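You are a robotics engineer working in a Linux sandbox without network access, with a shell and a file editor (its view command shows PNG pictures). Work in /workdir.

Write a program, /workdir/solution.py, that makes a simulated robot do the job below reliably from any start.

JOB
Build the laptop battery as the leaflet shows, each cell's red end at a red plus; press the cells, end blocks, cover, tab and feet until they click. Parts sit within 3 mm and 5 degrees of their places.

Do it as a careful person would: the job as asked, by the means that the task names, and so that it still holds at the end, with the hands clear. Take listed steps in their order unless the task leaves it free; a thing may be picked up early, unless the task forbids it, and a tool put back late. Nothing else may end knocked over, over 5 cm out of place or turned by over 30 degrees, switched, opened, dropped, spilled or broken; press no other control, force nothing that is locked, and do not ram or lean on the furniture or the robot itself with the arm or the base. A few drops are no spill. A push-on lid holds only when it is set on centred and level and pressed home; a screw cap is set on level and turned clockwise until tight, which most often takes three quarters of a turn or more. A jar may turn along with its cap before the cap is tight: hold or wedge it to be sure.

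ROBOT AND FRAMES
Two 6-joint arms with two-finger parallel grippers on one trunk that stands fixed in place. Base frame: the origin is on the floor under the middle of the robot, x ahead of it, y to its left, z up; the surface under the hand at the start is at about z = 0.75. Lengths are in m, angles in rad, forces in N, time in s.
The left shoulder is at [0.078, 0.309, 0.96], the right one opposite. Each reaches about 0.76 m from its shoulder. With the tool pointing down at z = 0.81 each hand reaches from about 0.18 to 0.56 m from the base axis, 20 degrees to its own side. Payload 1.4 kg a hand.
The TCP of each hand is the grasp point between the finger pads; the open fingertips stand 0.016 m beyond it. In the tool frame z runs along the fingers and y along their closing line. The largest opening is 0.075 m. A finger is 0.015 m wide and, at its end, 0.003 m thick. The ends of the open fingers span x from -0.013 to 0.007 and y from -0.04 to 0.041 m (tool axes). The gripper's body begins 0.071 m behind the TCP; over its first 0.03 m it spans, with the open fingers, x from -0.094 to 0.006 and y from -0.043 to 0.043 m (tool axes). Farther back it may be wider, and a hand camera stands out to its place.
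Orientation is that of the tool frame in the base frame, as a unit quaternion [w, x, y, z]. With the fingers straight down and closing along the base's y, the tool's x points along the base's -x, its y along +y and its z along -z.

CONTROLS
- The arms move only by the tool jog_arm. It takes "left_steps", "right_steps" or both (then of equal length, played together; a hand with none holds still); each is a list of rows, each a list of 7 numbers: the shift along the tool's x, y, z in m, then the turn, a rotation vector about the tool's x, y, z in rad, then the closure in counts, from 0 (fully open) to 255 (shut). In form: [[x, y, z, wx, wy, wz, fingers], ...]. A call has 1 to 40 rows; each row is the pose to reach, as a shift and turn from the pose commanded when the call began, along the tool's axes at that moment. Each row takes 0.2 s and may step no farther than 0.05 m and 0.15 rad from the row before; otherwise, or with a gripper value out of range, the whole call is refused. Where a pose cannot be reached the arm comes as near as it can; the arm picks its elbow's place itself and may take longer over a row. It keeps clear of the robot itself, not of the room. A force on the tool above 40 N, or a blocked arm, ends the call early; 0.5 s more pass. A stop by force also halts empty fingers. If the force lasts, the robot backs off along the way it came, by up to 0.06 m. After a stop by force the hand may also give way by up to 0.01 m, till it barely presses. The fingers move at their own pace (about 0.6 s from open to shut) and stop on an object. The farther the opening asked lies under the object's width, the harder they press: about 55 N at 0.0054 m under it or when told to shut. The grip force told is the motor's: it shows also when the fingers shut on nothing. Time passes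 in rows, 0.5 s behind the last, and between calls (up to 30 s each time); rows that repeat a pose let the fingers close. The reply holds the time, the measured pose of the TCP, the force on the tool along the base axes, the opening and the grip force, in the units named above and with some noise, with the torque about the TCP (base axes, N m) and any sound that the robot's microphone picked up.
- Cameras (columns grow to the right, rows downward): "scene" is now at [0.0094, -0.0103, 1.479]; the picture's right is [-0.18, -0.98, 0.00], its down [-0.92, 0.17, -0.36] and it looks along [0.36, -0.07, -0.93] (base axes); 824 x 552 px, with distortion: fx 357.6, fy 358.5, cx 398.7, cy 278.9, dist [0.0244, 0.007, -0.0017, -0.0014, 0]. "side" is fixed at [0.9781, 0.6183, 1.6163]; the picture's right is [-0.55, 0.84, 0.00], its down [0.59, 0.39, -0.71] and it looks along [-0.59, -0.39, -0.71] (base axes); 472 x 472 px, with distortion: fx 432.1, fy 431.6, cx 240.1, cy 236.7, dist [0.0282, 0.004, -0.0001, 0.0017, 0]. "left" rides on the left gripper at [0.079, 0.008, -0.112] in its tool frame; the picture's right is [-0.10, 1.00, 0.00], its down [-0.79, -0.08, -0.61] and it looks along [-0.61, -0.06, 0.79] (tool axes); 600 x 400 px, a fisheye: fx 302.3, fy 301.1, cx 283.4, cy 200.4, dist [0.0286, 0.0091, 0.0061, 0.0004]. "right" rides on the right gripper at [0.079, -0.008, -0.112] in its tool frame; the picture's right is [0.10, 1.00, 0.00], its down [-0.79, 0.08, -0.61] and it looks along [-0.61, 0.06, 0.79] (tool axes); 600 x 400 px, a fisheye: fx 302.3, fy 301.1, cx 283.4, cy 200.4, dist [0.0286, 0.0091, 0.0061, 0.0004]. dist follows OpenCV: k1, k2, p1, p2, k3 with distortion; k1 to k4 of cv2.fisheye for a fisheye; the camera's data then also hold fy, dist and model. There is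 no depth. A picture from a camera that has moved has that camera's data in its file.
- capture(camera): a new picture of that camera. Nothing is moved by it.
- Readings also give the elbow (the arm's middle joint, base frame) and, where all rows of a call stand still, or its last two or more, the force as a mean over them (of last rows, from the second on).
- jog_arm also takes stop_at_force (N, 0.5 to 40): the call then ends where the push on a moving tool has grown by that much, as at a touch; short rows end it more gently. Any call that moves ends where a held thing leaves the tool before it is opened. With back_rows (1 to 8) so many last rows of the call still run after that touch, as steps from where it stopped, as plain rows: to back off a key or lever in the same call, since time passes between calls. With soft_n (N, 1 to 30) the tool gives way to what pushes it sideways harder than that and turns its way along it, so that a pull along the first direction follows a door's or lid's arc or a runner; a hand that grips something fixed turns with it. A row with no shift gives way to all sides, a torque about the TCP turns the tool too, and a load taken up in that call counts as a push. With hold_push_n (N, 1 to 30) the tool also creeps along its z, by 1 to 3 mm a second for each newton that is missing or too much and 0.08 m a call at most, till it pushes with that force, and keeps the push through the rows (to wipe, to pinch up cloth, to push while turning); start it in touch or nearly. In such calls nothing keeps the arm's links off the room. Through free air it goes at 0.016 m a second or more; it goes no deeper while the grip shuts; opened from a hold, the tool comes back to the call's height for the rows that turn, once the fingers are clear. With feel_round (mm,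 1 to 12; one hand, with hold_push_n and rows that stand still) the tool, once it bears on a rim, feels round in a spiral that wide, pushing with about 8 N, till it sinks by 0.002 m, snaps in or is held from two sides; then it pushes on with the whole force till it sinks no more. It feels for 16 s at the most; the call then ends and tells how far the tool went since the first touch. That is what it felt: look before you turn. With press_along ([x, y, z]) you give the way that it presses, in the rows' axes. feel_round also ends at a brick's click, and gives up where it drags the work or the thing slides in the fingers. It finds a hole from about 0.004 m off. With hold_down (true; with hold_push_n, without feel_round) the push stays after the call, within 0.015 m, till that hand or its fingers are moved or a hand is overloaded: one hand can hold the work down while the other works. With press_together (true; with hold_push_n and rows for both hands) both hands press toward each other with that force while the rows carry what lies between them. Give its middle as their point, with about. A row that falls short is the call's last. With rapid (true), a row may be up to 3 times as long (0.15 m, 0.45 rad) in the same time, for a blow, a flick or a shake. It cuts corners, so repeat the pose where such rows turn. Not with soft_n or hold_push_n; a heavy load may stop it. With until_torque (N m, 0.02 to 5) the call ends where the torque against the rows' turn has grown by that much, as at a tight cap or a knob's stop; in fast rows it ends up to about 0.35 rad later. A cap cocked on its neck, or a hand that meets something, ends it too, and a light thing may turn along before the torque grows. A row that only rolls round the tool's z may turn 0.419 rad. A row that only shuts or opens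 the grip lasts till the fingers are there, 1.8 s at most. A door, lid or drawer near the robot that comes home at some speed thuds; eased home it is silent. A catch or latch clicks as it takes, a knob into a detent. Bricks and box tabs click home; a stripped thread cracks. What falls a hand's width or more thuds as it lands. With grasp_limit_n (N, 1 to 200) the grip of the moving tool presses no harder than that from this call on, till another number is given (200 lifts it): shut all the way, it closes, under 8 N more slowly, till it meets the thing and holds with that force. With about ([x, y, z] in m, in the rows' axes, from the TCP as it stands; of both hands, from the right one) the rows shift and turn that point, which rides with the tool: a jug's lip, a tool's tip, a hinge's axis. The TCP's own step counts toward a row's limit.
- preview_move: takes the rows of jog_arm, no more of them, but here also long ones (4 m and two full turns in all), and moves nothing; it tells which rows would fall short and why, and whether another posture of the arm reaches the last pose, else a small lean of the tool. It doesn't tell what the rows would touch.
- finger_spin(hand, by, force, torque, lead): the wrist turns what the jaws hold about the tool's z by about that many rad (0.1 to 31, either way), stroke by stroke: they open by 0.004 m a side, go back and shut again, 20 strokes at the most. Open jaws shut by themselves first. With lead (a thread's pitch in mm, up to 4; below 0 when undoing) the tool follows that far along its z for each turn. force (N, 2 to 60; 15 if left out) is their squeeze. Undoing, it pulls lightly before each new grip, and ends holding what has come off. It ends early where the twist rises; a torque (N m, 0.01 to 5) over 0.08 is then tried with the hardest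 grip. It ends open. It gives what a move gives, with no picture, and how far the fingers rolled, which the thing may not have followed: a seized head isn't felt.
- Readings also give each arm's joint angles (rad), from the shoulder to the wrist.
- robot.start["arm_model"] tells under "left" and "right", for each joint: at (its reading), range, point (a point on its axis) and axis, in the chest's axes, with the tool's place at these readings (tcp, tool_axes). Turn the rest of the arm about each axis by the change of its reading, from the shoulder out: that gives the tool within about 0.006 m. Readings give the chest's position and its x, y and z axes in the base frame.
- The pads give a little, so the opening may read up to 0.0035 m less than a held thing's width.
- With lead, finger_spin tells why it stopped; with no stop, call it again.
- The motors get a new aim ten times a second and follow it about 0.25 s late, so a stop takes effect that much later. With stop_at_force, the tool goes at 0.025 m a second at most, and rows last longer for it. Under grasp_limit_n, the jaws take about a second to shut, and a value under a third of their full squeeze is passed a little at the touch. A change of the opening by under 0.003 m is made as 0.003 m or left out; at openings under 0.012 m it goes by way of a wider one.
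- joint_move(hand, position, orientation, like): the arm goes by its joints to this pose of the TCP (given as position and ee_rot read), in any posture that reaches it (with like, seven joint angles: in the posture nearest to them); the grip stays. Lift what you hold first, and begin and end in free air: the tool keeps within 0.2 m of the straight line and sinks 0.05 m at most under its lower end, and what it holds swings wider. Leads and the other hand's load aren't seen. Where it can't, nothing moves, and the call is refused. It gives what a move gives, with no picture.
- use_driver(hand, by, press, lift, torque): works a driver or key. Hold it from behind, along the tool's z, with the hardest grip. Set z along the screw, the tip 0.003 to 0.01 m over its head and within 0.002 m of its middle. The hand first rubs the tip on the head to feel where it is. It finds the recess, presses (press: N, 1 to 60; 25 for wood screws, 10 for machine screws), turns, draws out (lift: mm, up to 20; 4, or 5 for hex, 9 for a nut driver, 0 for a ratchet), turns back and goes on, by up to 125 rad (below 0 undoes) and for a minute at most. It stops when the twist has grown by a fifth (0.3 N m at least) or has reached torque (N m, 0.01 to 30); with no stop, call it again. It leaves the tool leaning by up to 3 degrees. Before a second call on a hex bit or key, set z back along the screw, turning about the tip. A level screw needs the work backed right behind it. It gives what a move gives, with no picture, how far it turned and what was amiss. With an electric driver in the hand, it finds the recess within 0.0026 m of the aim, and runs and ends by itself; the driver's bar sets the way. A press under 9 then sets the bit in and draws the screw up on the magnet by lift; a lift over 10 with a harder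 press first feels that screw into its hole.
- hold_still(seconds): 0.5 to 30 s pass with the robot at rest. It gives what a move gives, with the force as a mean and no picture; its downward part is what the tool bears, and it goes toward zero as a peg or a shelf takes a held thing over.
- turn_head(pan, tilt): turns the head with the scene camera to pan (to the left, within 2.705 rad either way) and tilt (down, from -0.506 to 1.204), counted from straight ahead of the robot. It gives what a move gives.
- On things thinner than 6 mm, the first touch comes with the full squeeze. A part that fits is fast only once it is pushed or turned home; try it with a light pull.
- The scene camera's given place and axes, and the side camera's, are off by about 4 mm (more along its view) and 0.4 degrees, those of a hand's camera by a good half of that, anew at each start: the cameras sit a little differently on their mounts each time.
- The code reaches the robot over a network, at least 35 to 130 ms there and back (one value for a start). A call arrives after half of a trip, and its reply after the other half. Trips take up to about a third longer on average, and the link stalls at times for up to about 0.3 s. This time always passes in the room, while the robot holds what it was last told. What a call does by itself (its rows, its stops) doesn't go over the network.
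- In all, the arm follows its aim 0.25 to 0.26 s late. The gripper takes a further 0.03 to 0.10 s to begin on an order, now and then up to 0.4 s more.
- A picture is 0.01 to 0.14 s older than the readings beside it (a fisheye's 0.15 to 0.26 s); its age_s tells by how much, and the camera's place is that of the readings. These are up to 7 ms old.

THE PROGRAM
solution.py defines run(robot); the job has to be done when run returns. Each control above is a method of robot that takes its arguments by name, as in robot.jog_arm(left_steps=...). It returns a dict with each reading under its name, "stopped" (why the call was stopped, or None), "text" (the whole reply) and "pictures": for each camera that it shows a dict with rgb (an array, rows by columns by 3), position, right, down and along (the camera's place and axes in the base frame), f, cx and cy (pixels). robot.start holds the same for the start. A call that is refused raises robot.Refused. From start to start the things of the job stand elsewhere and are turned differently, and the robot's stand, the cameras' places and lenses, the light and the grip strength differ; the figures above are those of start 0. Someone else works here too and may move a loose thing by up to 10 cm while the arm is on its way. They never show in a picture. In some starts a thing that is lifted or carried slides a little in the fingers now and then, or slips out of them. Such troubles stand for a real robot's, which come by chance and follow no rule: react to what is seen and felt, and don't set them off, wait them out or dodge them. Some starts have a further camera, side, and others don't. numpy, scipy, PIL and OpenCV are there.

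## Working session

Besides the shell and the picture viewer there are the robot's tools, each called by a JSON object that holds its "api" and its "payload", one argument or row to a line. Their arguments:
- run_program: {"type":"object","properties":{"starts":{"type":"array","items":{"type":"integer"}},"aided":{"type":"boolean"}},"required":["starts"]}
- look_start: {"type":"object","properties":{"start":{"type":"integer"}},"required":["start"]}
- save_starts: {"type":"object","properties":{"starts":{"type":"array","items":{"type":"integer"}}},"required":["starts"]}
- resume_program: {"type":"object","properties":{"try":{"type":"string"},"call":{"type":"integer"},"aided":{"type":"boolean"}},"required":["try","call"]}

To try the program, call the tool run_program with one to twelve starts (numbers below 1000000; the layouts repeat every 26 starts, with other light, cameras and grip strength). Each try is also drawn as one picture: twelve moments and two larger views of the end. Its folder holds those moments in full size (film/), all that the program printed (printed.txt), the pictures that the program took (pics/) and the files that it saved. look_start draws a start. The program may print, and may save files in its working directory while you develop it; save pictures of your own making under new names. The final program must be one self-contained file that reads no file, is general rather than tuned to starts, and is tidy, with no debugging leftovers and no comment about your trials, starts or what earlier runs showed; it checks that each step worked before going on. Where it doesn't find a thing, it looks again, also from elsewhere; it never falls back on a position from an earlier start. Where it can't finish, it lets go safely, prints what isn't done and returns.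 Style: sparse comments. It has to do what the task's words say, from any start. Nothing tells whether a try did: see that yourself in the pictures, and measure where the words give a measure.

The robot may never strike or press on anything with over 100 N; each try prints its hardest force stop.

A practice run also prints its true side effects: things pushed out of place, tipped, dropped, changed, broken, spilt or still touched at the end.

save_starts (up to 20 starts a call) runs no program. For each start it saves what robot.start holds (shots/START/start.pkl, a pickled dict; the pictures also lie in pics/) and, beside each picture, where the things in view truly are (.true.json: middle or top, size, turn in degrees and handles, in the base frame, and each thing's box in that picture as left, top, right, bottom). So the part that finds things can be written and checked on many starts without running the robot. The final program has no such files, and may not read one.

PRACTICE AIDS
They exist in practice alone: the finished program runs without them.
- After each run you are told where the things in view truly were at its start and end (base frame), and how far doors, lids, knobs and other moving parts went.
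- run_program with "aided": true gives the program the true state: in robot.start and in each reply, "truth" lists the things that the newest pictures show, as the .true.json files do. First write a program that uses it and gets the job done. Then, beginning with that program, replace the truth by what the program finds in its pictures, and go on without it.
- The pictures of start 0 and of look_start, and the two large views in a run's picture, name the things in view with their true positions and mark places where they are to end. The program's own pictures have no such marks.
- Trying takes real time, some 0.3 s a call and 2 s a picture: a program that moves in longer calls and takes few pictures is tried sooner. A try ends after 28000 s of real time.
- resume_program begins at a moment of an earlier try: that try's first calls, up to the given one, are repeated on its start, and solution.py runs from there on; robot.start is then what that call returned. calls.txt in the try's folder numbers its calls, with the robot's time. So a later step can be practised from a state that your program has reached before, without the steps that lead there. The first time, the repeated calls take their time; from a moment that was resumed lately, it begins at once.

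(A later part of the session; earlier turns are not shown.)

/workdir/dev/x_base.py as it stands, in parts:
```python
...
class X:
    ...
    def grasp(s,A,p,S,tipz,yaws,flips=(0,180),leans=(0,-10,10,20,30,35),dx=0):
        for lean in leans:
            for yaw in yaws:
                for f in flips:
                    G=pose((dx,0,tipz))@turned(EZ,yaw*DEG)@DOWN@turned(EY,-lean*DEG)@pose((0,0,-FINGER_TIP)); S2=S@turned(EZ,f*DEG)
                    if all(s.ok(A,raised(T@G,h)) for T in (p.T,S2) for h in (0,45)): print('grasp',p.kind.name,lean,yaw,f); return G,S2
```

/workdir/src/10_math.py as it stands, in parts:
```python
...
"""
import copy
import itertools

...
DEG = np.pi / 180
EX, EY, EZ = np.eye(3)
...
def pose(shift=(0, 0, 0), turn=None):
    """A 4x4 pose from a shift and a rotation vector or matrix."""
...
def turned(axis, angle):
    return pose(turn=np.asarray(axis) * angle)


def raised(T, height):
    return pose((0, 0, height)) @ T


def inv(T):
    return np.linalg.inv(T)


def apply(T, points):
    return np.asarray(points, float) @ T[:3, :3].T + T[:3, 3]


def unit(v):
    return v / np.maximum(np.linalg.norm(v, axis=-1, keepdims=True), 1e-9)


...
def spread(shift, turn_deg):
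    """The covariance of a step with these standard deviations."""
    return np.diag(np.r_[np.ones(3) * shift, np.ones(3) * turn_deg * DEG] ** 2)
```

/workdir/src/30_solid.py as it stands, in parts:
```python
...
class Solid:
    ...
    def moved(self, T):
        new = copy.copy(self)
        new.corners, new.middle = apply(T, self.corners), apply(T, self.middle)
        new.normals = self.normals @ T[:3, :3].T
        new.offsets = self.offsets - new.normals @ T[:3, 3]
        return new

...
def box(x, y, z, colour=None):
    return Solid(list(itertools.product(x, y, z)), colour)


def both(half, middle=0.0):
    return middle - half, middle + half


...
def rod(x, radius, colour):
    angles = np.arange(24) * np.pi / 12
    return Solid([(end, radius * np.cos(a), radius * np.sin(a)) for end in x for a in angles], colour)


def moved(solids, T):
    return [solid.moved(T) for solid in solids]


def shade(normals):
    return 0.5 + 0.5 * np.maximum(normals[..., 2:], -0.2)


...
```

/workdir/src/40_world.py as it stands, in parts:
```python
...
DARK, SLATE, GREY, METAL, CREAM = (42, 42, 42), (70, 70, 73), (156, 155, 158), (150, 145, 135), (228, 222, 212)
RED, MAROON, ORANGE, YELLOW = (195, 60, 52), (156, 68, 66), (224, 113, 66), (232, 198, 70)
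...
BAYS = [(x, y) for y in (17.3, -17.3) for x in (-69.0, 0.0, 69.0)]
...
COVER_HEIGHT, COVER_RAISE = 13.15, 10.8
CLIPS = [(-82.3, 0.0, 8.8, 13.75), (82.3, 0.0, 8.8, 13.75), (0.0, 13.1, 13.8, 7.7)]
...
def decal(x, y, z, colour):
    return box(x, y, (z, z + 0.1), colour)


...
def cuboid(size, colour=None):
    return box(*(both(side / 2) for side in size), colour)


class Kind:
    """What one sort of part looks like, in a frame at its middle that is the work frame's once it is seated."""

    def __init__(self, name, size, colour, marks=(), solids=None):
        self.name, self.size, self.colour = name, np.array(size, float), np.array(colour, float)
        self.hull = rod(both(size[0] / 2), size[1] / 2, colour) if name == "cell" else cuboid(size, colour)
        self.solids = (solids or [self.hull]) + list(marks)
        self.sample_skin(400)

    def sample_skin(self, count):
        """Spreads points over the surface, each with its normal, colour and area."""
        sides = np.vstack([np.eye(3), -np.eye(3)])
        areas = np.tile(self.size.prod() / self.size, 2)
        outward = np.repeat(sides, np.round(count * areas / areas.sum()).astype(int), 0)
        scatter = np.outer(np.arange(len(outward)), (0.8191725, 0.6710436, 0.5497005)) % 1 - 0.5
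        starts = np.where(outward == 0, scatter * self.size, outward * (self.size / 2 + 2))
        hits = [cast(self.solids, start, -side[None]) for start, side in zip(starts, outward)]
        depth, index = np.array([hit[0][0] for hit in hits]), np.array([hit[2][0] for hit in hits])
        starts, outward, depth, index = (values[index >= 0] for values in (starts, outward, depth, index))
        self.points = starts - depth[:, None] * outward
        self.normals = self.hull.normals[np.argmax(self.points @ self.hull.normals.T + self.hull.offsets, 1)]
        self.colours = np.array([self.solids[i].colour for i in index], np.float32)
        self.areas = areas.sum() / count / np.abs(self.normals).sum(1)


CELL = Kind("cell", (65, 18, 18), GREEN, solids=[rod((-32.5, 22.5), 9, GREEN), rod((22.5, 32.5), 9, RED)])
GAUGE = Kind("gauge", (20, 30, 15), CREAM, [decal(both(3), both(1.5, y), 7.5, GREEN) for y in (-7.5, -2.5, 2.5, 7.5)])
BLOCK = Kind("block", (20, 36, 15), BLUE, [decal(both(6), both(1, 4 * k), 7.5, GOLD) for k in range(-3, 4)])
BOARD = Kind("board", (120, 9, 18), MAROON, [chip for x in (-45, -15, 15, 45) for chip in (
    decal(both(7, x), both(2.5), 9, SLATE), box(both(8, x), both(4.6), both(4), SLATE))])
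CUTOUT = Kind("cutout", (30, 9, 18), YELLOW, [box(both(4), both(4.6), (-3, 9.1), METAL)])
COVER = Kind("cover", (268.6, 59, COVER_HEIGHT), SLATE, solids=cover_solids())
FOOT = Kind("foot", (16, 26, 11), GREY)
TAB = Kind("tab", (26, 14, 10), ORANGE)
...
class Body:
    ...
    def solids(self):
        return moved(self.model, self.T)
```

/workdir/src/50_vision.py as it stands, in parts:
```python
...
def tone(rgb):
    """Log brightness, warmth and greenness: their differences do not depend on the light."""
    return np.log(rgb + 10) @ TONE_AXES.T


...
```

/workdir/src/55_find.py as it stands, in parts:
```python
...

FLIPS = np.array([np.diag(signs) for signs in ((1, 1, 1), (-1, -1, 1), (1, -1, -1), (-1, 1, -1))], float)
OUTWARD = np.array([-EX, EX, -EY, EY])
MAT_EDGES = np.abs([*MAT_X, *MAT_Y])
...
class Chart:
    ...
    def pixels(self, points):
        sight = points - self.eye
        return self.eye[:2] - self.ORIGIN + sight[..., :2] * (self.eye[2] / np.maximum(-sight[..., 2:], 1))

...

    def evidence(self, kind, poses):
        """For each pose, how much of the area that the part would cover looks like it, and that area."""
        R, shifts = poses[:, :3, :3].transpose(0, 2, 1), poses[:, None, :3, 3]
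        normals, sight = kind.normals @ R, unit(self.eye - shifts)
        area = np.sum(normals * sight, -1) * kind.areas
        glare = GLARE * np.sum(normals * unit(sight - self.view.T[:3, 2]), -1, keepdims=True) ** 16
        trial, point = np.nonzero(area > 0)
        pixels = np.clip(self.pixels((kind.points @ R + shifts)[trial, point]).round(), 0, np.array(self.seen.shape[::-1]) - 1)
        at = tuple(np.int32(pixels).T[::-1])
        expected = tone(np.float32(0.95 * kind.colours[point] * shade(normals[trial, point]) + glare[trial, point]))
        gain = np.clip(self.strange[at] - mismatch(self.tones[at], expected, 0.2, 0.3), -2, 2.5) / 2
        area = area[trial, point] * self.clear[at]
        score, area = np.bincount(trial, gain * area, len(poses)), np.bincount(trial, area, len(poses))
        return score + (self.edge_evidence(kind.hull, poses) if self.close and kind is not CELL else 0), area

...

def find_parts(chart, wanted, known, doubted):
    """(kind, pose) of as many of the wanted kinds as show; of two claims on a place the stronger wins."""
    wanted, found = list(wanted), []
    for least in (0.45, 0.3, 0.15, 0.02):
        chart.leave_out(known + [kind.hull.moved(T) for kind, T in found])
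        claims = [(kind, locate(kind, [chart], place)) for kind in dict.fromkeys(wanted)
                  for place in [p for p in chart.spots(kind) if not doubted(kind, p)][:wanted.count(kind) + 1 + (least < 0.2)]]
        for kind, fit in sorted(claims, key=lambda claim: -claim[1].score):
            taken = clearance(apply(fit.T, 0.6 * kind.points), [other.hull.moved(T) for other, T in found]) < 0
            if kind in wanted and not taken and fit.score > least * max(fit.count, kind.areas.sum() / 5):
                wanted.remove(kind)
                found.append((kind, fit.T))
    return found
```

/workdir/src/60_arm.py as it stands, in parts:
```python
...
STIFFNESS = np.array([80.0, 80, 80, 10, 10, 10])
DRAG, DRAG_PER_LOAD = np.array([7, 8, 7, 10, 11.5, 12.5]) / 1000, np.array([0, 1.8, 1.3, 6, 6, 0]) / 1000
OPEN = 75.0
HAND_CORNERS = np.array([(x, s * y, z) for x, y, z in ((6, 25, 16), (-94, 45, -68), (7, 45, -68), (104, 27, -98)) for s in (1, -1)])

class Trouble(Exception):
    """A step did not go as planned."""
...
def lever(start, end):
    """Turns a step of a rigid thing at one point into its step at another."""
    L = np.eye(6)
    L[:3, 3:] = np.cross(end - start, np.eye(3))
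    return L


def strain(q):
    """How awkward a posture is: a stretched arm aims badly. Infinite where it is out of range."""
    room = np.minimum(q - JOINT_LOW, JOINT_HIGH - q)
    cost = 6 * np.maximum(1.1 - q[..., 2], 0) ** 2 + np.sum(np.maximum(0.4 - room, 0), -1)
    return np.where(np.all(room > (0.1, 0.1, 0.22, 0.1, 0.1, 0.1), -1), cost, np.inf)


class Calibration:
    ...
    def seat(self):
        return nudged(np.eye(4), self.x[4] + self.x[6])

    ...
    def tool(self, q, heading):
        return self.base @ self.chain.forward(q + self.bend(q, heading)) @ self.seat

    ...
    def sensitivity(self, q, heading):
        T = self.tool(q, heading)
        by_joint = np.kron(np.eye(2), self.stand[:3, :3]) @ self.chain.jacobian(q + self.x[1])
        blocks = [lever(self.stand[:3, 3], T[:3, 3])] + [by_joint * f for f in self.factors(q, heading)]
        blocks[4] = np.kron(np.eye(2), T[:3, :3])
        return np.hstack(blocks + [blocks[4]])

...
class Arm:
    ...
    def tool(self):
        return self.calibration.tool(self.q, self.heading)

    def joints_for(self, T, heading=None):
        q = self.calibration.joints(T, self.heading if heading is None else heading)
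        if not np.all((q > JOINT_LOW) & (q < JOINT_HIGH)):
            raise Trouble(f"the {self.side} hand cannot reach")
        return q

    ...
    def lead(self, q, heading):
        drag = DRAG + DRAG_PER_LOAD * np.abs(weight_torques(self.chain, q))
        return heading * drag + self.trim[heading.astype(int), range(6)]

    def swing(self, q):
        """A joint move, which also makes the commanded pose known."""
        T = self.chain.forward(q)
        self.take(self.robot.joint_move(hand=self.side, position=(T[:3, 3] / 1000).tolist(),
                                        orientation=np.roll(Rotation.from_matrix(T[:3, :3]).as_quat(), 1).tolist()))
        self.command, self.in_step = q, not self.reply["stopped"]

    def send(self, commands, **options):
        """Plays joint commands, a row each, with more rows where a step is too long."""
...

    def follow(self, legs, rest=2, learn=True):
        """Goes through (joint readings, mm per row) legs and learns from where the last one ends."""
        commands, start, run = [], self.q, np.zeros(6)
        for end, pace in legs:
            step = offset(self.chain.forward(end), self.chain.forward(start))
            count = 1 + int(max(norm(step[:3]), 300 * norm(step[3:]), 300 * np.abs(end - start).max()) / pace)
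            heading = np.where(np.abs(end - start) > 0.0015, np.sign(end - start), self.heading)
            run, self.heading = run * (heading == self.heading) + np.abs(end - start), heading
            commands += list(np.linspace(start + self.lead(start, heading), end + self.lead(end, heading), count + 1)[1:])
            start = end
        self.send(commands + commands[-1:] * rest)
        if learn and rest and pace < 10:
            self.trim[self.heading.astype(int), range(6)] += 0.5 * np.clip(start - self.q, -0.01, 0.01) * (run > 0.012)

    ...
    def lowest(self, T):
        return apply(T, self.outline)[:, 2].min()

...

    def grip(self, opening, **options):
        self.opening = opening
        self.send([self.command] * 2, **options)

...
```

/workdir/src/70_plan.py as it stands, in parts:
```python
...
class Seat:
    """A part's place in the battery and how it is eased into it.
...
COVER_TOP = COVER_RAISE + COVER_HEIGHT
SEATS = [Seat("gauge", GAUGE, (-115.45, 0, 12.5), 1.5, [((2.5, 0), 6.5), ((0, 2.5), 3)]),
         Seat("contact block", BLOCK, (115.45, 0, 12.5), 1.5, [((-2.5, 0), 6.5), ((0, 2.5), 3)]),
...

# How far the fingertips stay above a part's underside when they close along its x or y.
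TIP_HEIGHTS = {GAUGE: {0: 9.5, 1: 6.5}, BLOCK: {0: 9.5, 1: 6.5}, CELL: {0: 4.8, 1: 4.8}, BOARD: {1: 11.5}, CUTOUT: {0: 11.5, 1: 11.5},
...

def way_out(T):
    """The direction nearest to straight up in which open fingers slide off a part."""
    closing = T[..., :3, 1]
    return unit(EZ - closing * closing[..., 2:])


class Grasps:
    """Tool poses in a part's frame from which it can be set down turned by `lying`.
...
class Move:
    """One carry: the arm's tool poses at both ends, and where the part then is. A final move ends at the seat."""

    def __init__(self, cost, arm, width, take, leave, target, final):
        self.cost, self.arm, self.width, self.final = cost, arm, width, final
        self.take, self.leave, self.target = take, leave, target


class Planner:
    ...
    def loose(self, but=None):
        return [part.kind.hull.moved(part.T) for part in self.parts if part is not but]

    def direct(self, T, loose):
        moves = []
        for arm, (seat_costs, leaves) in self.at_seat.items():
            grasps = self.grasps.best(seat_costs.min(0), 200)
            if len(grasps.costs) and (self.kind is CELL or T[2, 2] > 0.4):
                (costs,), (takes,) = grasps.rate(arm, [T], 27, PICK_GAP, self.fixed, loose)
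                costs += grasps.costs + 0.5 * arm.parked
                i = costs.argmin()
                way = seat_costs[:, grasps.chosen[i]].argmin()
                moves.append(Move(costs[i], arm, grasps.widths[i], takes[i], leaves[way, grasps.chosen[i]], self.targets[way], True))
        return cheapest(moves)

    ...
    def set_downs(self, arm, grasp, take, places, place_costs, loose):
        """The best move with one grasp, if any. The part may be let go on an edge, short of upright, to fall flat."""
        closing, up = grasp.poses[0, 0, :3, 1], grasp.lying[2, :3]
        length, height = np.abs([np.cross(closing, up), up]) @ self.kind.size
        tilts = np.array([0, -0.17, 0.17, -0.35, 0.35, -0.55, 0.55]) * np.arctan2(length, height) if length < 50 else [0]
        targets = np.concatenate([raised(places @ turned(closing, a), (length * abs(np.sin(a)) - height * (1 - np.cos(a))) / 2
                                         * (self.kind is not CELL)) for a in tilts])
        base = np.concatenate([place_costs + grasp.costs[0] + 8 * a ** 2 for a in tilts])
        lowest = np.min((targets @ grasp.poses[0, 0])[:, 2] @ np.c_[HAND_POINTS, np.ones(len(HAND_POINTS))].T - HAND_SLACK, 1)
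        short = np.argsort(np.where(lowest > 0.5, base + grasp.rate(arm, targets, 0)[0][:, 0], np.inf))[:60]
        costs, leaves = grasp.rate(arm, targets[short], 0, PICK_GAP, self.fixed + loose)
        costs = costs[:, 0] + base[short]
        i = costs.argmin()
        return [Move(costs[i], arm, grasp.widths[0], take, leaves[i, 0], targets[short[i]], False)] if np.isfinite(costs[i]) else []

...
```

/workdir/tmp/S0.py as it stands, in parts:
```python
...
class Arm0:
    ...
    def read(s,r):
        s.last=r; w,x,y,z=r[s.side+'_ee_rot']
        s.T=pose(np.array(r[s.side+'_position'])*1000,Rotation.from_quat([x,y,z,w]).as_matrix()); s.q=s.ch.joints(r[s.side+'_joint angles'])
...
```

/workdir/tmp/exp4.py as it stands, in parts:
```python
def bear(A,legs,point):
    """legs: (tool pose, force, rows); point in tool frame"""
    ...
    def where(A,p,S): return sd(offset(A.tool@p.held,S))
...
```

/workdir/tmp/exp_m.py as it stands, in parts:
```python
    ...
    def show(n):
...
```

```bash
cd /workdir && python3 - <<'E'
import re
def sub(f,a,b):
    s=open(f).read(); assert s.count(a)==1,(f,a,s.count(a)); open(f,'w').write(s.replace(a,b))
f='src/60_arm.py'
sub(f,'''OPEN = 75.0
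''','''LATE_ROWS = np.array([0, 0, 0, 0.6, 0.6, 0.6])
OPEN = 75.0
''')
sub(f,'''    def grip(self, opening, **options):
''','''    def bear(self, legs, point):
        """Goes through (pose, force, rows) legs, bearing with that force on what a point of the tool touches."""
        commands, last = [], self.q
        for T, force, rows in legs:
            q = self.joints_for(T)
            heading = np.where(np.abs(q - last) > 0.002, np.sign(q - last), 0.0)
            heading[1] = 1
            torques = force @ lever(T[:3, 3], apply(T, point))[:3] @ self.calibration.sensitivity(q, heading)[:, 6:12] / 1000
            start = commands[-1] if commands else self.q + self.lead(q, heading)
            end = q + self.lead(q, heading) + (1 / STIFFNESS + self.calibration.x[2]) * torques
            commands += [*np.linspace(start, end, rows + 1)[1:-1] + (q - last) / rows * LATE_ROWS, end]
            last, self.heading = q, np.where(heading != 0, heading, self.heading)
        self.send(commands)

    def back_off(self, distance=25.0):
        self.follow([(self.joints_for(pose(distance * way_out(self.tool)) @ self.tool), 12)], rest=1)

    def regain_step(self):
        """After a stop the commanded pose is unknown: rises into free air and sets it anew."""
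        for attempt in range(4):
            if self.in_step:
                return
            with contextlib.suppress(Trouble):
                if self.lowest(self.tool) < 50:
                    self.send([self.joints_for(raised(self.tool, 30))] * 2)
            with contextlib.suppress(self.robot.Refused):
                self.swing(self.q + (self.parking - self.q) * attempt / 3)

    def grip(self, opening, **options):
''')
sub(f,'''def strain(q):''','''def way_out(T):
    """The direction nearest to straight up in which open fingers slide off a part."""
    closing = T[..., :3, 1]
    return unit(EZ - closing * closing[..., 2:])


def strain(q):''')
sub(f,'''    def follow(self, legs, rest=2, learn=True):''','''    def follow(self, legs, rest=2):''')
sub(f,'''        if learn and rest and pace < 10:
''','''        if rest > 1 and np.abs(start - self.q).max() > 0.06:
            self.command, self.in_step = self.q, False
            raise Trouble(f"the {self.side} arm did not arrive")
        if rest and pace < 10:
''')
sub('src/10_math.py','import copy\n','import contextlib\nimport copy\n')
sub('src/10_math.py','np.ones(3) * shift, np.ones(3) * turn_deg * DEG','np.ones(3) * shift, np.full(3, DEG) * turn_deg')
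f='src/70_plan.py'
sub(f,'''def way_out(T):
    """The direction nearest to straight up in which open fingers slide off a part."""
    closing = T[..., :3, 1]
    return unit(EZ - closing * closing[..., 2:])


''','')
s=open(f).read()
a=s.index('SEATS = ['); b=s.index('# How far the fingertips')
s=s[:a]+'''SEATS = [Seat("gauge", GAUGE, (-115.45, 0, 12.5), 1.5, [((2.5, 0), 13), ((0, 2.5), 9.5)]),
         Seat("contact block", BLOCK, (115.45, 0, 12.5), 1.5, [((-2.5, 0), 13), ((0, 2.5), 9.5)]),
         *(Seat(f"cell {i + 1}", CELL, (x, y, 12), 7, [((2, 0), 13)]) for i, (x, y) in enumerate(BAYS)),
         Seat("board", BOARD, (-30, 0, 12), 3, [((3, 1.5), 10.9)]),
         Seat("cutout", CUTOUT, (68, 0, 12), 3, [((2.5, 1.5), 10.9)]),
         Seat("cover", COVER, (0, 0, COVER_TOP - COVER_HEIGHT / 2), 1.5, [((2, 0), 14)]),
         *(Seat(name, kind, (x, y, COVER_TOP + kind.size[2] / 2), 1.4, [((2, 2), COVER_TOP + 1.9)])
           for name, kind, (x, y, _, _) in zip(("left foot", "right foot", "tab"), (FOOT, FOOT, TAB), CLIPS))]

'''+s[b:]
open(f,'w').write(s)
sub(f,'''    """One carry: the arm's tool poses at both ends, and where the part then is. A final move ends at the seat."""

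    def __init__(self, cost, arm, width, take, leave, target, final):
        self.cost, self.arm, self.width, self.final = cost, arm, width, final
        self.take, self.leave, self.target = take, leave, target
''','''    """One carry: the tool's poses at both ends and the part's pose in the tool. A final move ends at the seat."""

    def __init__(self, cost, arm, width, grasp, take, leave, final):
        self.cost, self.arm, self.width, self.final = cost, arm, width, final
        self.hold, self.take, self.leave = inv(grasp), take, leave
''')
sub(f,'''grasps.widths[i], takes[i], leaves[way, grasps.chosen[i]], self.targets[way], True))''','''grasps.widths[i], grasps.poses[i, 0], takes[i], leaves[way, grasps.chosen[i]], True))''')
sub(f,'''grasp.widths[0], take, leaves[i, 0], targets[short[i]], False)]''','''grasp.widths[0], grasp.poses[0, 0], take, leaves[i, 0], False)]''')
sub(f,'''return [part.kind.hull.moved(part.T) for part''','''return [part.hull for part''')
f='src/40_world.py'
sub(f,'''        return moved(self.model, self.T)
''','''        return moved(self.model, self.T)


class Part(Body):
    """A loose part, with the close-up charts that show it where it now lies."""

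    def __init__(self, kind, T):
        super().__init__(kind.solids, T, None)
        self.kind, self.charts, self.detours = kind, [], 0

    @property
    def place(self):
        return self.T[:3, 3]

    @property
    def hull(self):
        return self.kind.hull.moved(self.T)
''')
sub(f,'''    """What one sort of part looks like, in a frame at its middle that is the work frame's once it is seated."""

    def __init__(self, name, size, colour, marks=(), solids=None):
        self.name, self.size, self.colour = name, np.array(size, float), np.array(colour, float)
        self.hull = rod(both(size[0] / 2), size[1] / 2, colour) if name == "cell" else cuboid(size, colour)
        self.solids = (solids or [self.hull]) + list(marks)
''','''    """What one sort of part looks like, in a frame at its middle that is the work frame's once it is seated.

    Its marks tell its top from its underside.
    """

    def __init__(self, name, size, colour, marks=(), solids=None):
        self.name, self.size, self.colour, self.marks = name, np.array(size, float), np.array(colour, float), list(marks)
        self.hull = rod(both(size[0] / 2), size[1] / 2, colour) if name == "cell" else cuboid(size, colour)
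        self.solids = self.marks + (solids or [self.hull])
''')
sub(f,'''        self.areas = areas.sum()''','''        self.marked = index < len(self.marks)
        self.areas = areas.sum()''')
sub(f,'''MAROON, [chip for x in (-45, -15, 15, 45) for chip in (
    decal(both(7, x), both(2.5), 9, SLATE), box(both(8, x), both(4.6), both(4), SLATE))])
CUTOUT = Kind("cutout", (30, 9, 18), YELLOW, [box(both(4), both(4.6), (-3, 9.1), METAL)])''','''MAROON, [decal(both(7, x), both(2.5), 9, SLATE) for x in (-45, -15, 15, 45)],
             [cuboid((120, 9, 18), MAROON)] + [box(both(8, x), both(4.6), both(4), SLATE) for x in (-45, -15, 15, 45)])
CUTOUT = Kind("cutout", (30, 9, 18), YELLOW, [box(both(4), both(4.6), (3, 9.1), METAL)],
              [cuboid((30, 9, 18), YELLOW), box(both(4), both(4.6), both(3), METAL)])''')
f='src/55_find.py'
sub(f,'''FLIPS = np.array([np.diag(signs) for signs in ((1, 1, 1), (-1, -1, 1), (1, -1, -1), (-1, 1, -1))], float)
''','')
sub(f,'''    def evidence(self, kind, poses):''','''    def cells(self, points):
        """The index into the chart of where the points show."""
        return tuple(np.int32(np.clip(self.pixels(points).round(), 0, np.array(self.seen.shape[::-1]) - 1)).T[::-1])

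    def marking(self, kind, T):
        """How clearly the kind's marks show where the pose puts them, from 0 to 1, and the area that tells."""
        points, normals = apply(T, kind.points), kind.normals @ T[:3, :3].T
        area = np.maximum(normals @ unit(self.eye - T[:3, 3]) - 0.2, 0) * kind.areas * self.seen[self.cells(points)]
        plain, marked = (area > 0) & ~kind.marked, (area > 0) & kind.marked
        if not marked.any() or not plain.any():
            return 0.0, 0.0
        bare = tone(kind.colour * shade(normals))
        odd = self.tones[self.cells(points)] - bare
        alike = plain & (np.max(normals @ normals[marked].T, 1) > 0.9)
        odd, expected = (odd - np.median(odd[alike if alike.any() else plain], 0))[marked], (tone(kind.colours * shade(normals)) - bare)[marked]
        return np.average(np.sum(odd * expected, 1) / np.sum(expected ** 2, 1), weights=area[marked]), area[marked].sum()

    def evidence(self, kind, poses):''')
sub(f,'''        pixels = np.clip(self.pixels((kind.points @ R + shifts)[trial, point]).round(), 0, np.array(self.seen.shape[::-1]) - 1)
        at = tuple(np.int32(pixels).T[::-1])
''','''        at = self.cells((kind.points @ R + shifts)[trial, point])
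''')
sub(f,'''def find_parts(chart, wanted, known, doubted):''','''def right_way_up(kind, charts, T):
    """The pose or its flip, whichever the marks bear out."""
    def marking(T):
        strength, area = np.array([chart.marking(kind, T) for chart in charts] + [(0.15 + 0.01 * T[2, 2], 1.0)]).T
        return np.average(strength, weights=area)
    return max((T, T @ turned(EX, np.pi)), key=marking)


def find_parts(chart, wanted, known, doubted):''')
sub(f,'''    for least in (0.45, 0.3, 0.15, 0.02):''','''    for least in (0.5,) if chart.close else (0.45, 0.3, 0.15, 0.02):''')
E
cat > dev/ed.py <<'E'
def sub(f,a,b):
    f=f if '/' in f else __import__('glob').glob(f'/workdir/src/{f}*.py')[0]
    s=open(f).read(); assert s.count(a)==1,(f,a,s.count(a)); open(f,'w').write(s.replace(a,b))
def between(f,a,b,new):
    f=f if '/' in f else __import__('glob').glob(f'/workdir/src/{f}*.py')[0]
    s=open(f).read(); assert s.count(a)==1,(f,a,s.count(a)); i=s.index(a); j=s.index(b,i+len(a)) if b else len(s); open(f,'w').write(s[:i]+new+s[j:])
E
cat tmp/f1.py
```

```text
exec(open('/workdir/dev/common.py').read())
STATIC=bench_solids()[3:11]+shell_solids()+[LEAFLET]
ALL=[COVER,BOARD,BLOCK,CUTOUT,TAB,GAUGE,FOOT,FOOT]+[CELL]*6
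def err(k,F,tp):
    c=[(norm(T[:2,3]-F[:2,3]),T,tl) for kk,T,tl in tp if kk is k]
    d,T,tl=min(c,key=lambda e:e[0]) if c else (999,np.eye(4),0)
    tilt=np.degrees(np.arccos(min(1,F[2,2] if k in (GAUGE,BLOCK,CUTOUT,BOARD,COVER) else abs(F[2,2])))); dy=np.degrees(np.arctan2(F[1,0],F[0,0])-np.arctan2(T[1,0],T[0,0])); per=360 if k in (CELL,COVER) else 180; dy=(dy+per/2)%per-per/2
    if k is CELL: tilt=tl
    return d,dy*(tl<80),tilt,tl,F[2,3]-T[2,3]
def report(s,v,tp):
    h=v.hidden.copy(); v.hide([PLATFORM.moved(inv(FR[s][0]))],3); v.hidden|=h
    t=time.time(); ch=Chart(v); found=find_parts(ch,ALL,STATIC,lambda k,p:False); o=f'n={len(found)}'
    for k,F in found:
        d,dy,tilt,tl,dz=err(k,F,tp)
        if d>8: o+=f' [{k.name} FALSE at {F[0,3]:.0f},{F[1,3]:.0f}]'
        elif d>5 or abs(dy)>12 or abs(tilt-tl)>10: o+=f' {k.name}(d{d:.0f} y{dy:.0f} t{tilt:.0f}/{tl})'
    print(s,f'{time.time()-t:.1f}s',o,flush=True)
if __name__=='__main__':
  for s in (2,14,16,22,24,9,19,4):
    V=loadviews(f'19.{s}'); tp=trueparts(s)
    if 's' in sys.argv: report(s,V[0][1],tp)
    if 'c' in sys.argv:
      o=''
      for tag,v,T0 in V:
        if tag not in KINDS_BY: continue
        k=KINDS_BY[tag]; ch=Chart(v); ch.leave_out(STATIC+[kk.hull.moved(T) for kk,T,_ in tp if norm(T[:2,3]-T0[:2,3])>15])
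        sp=[p for p in ch.spots(k) if norm(p-T0[:3,3])<20+k.size.max()/2]
        f=locate(k,[ch],T0[:3,3]); d,dy,tilt,tl,dz=err(k,f.T,tp)
        if d>2 or abs(dy)>4 or abs(tilt-tl)>5 or f.score/f.count<.55 or abs(dz)>1.5 or not sp: o+=f' {k.name}({f.score/f.count:.2f} d{d:.1f} z{dz:.0f} y{dy:.0f} t{tilt:.0f}/{tl}{"" if sp else " nospot"})'
      print('   ',s,o,flush=True)
```

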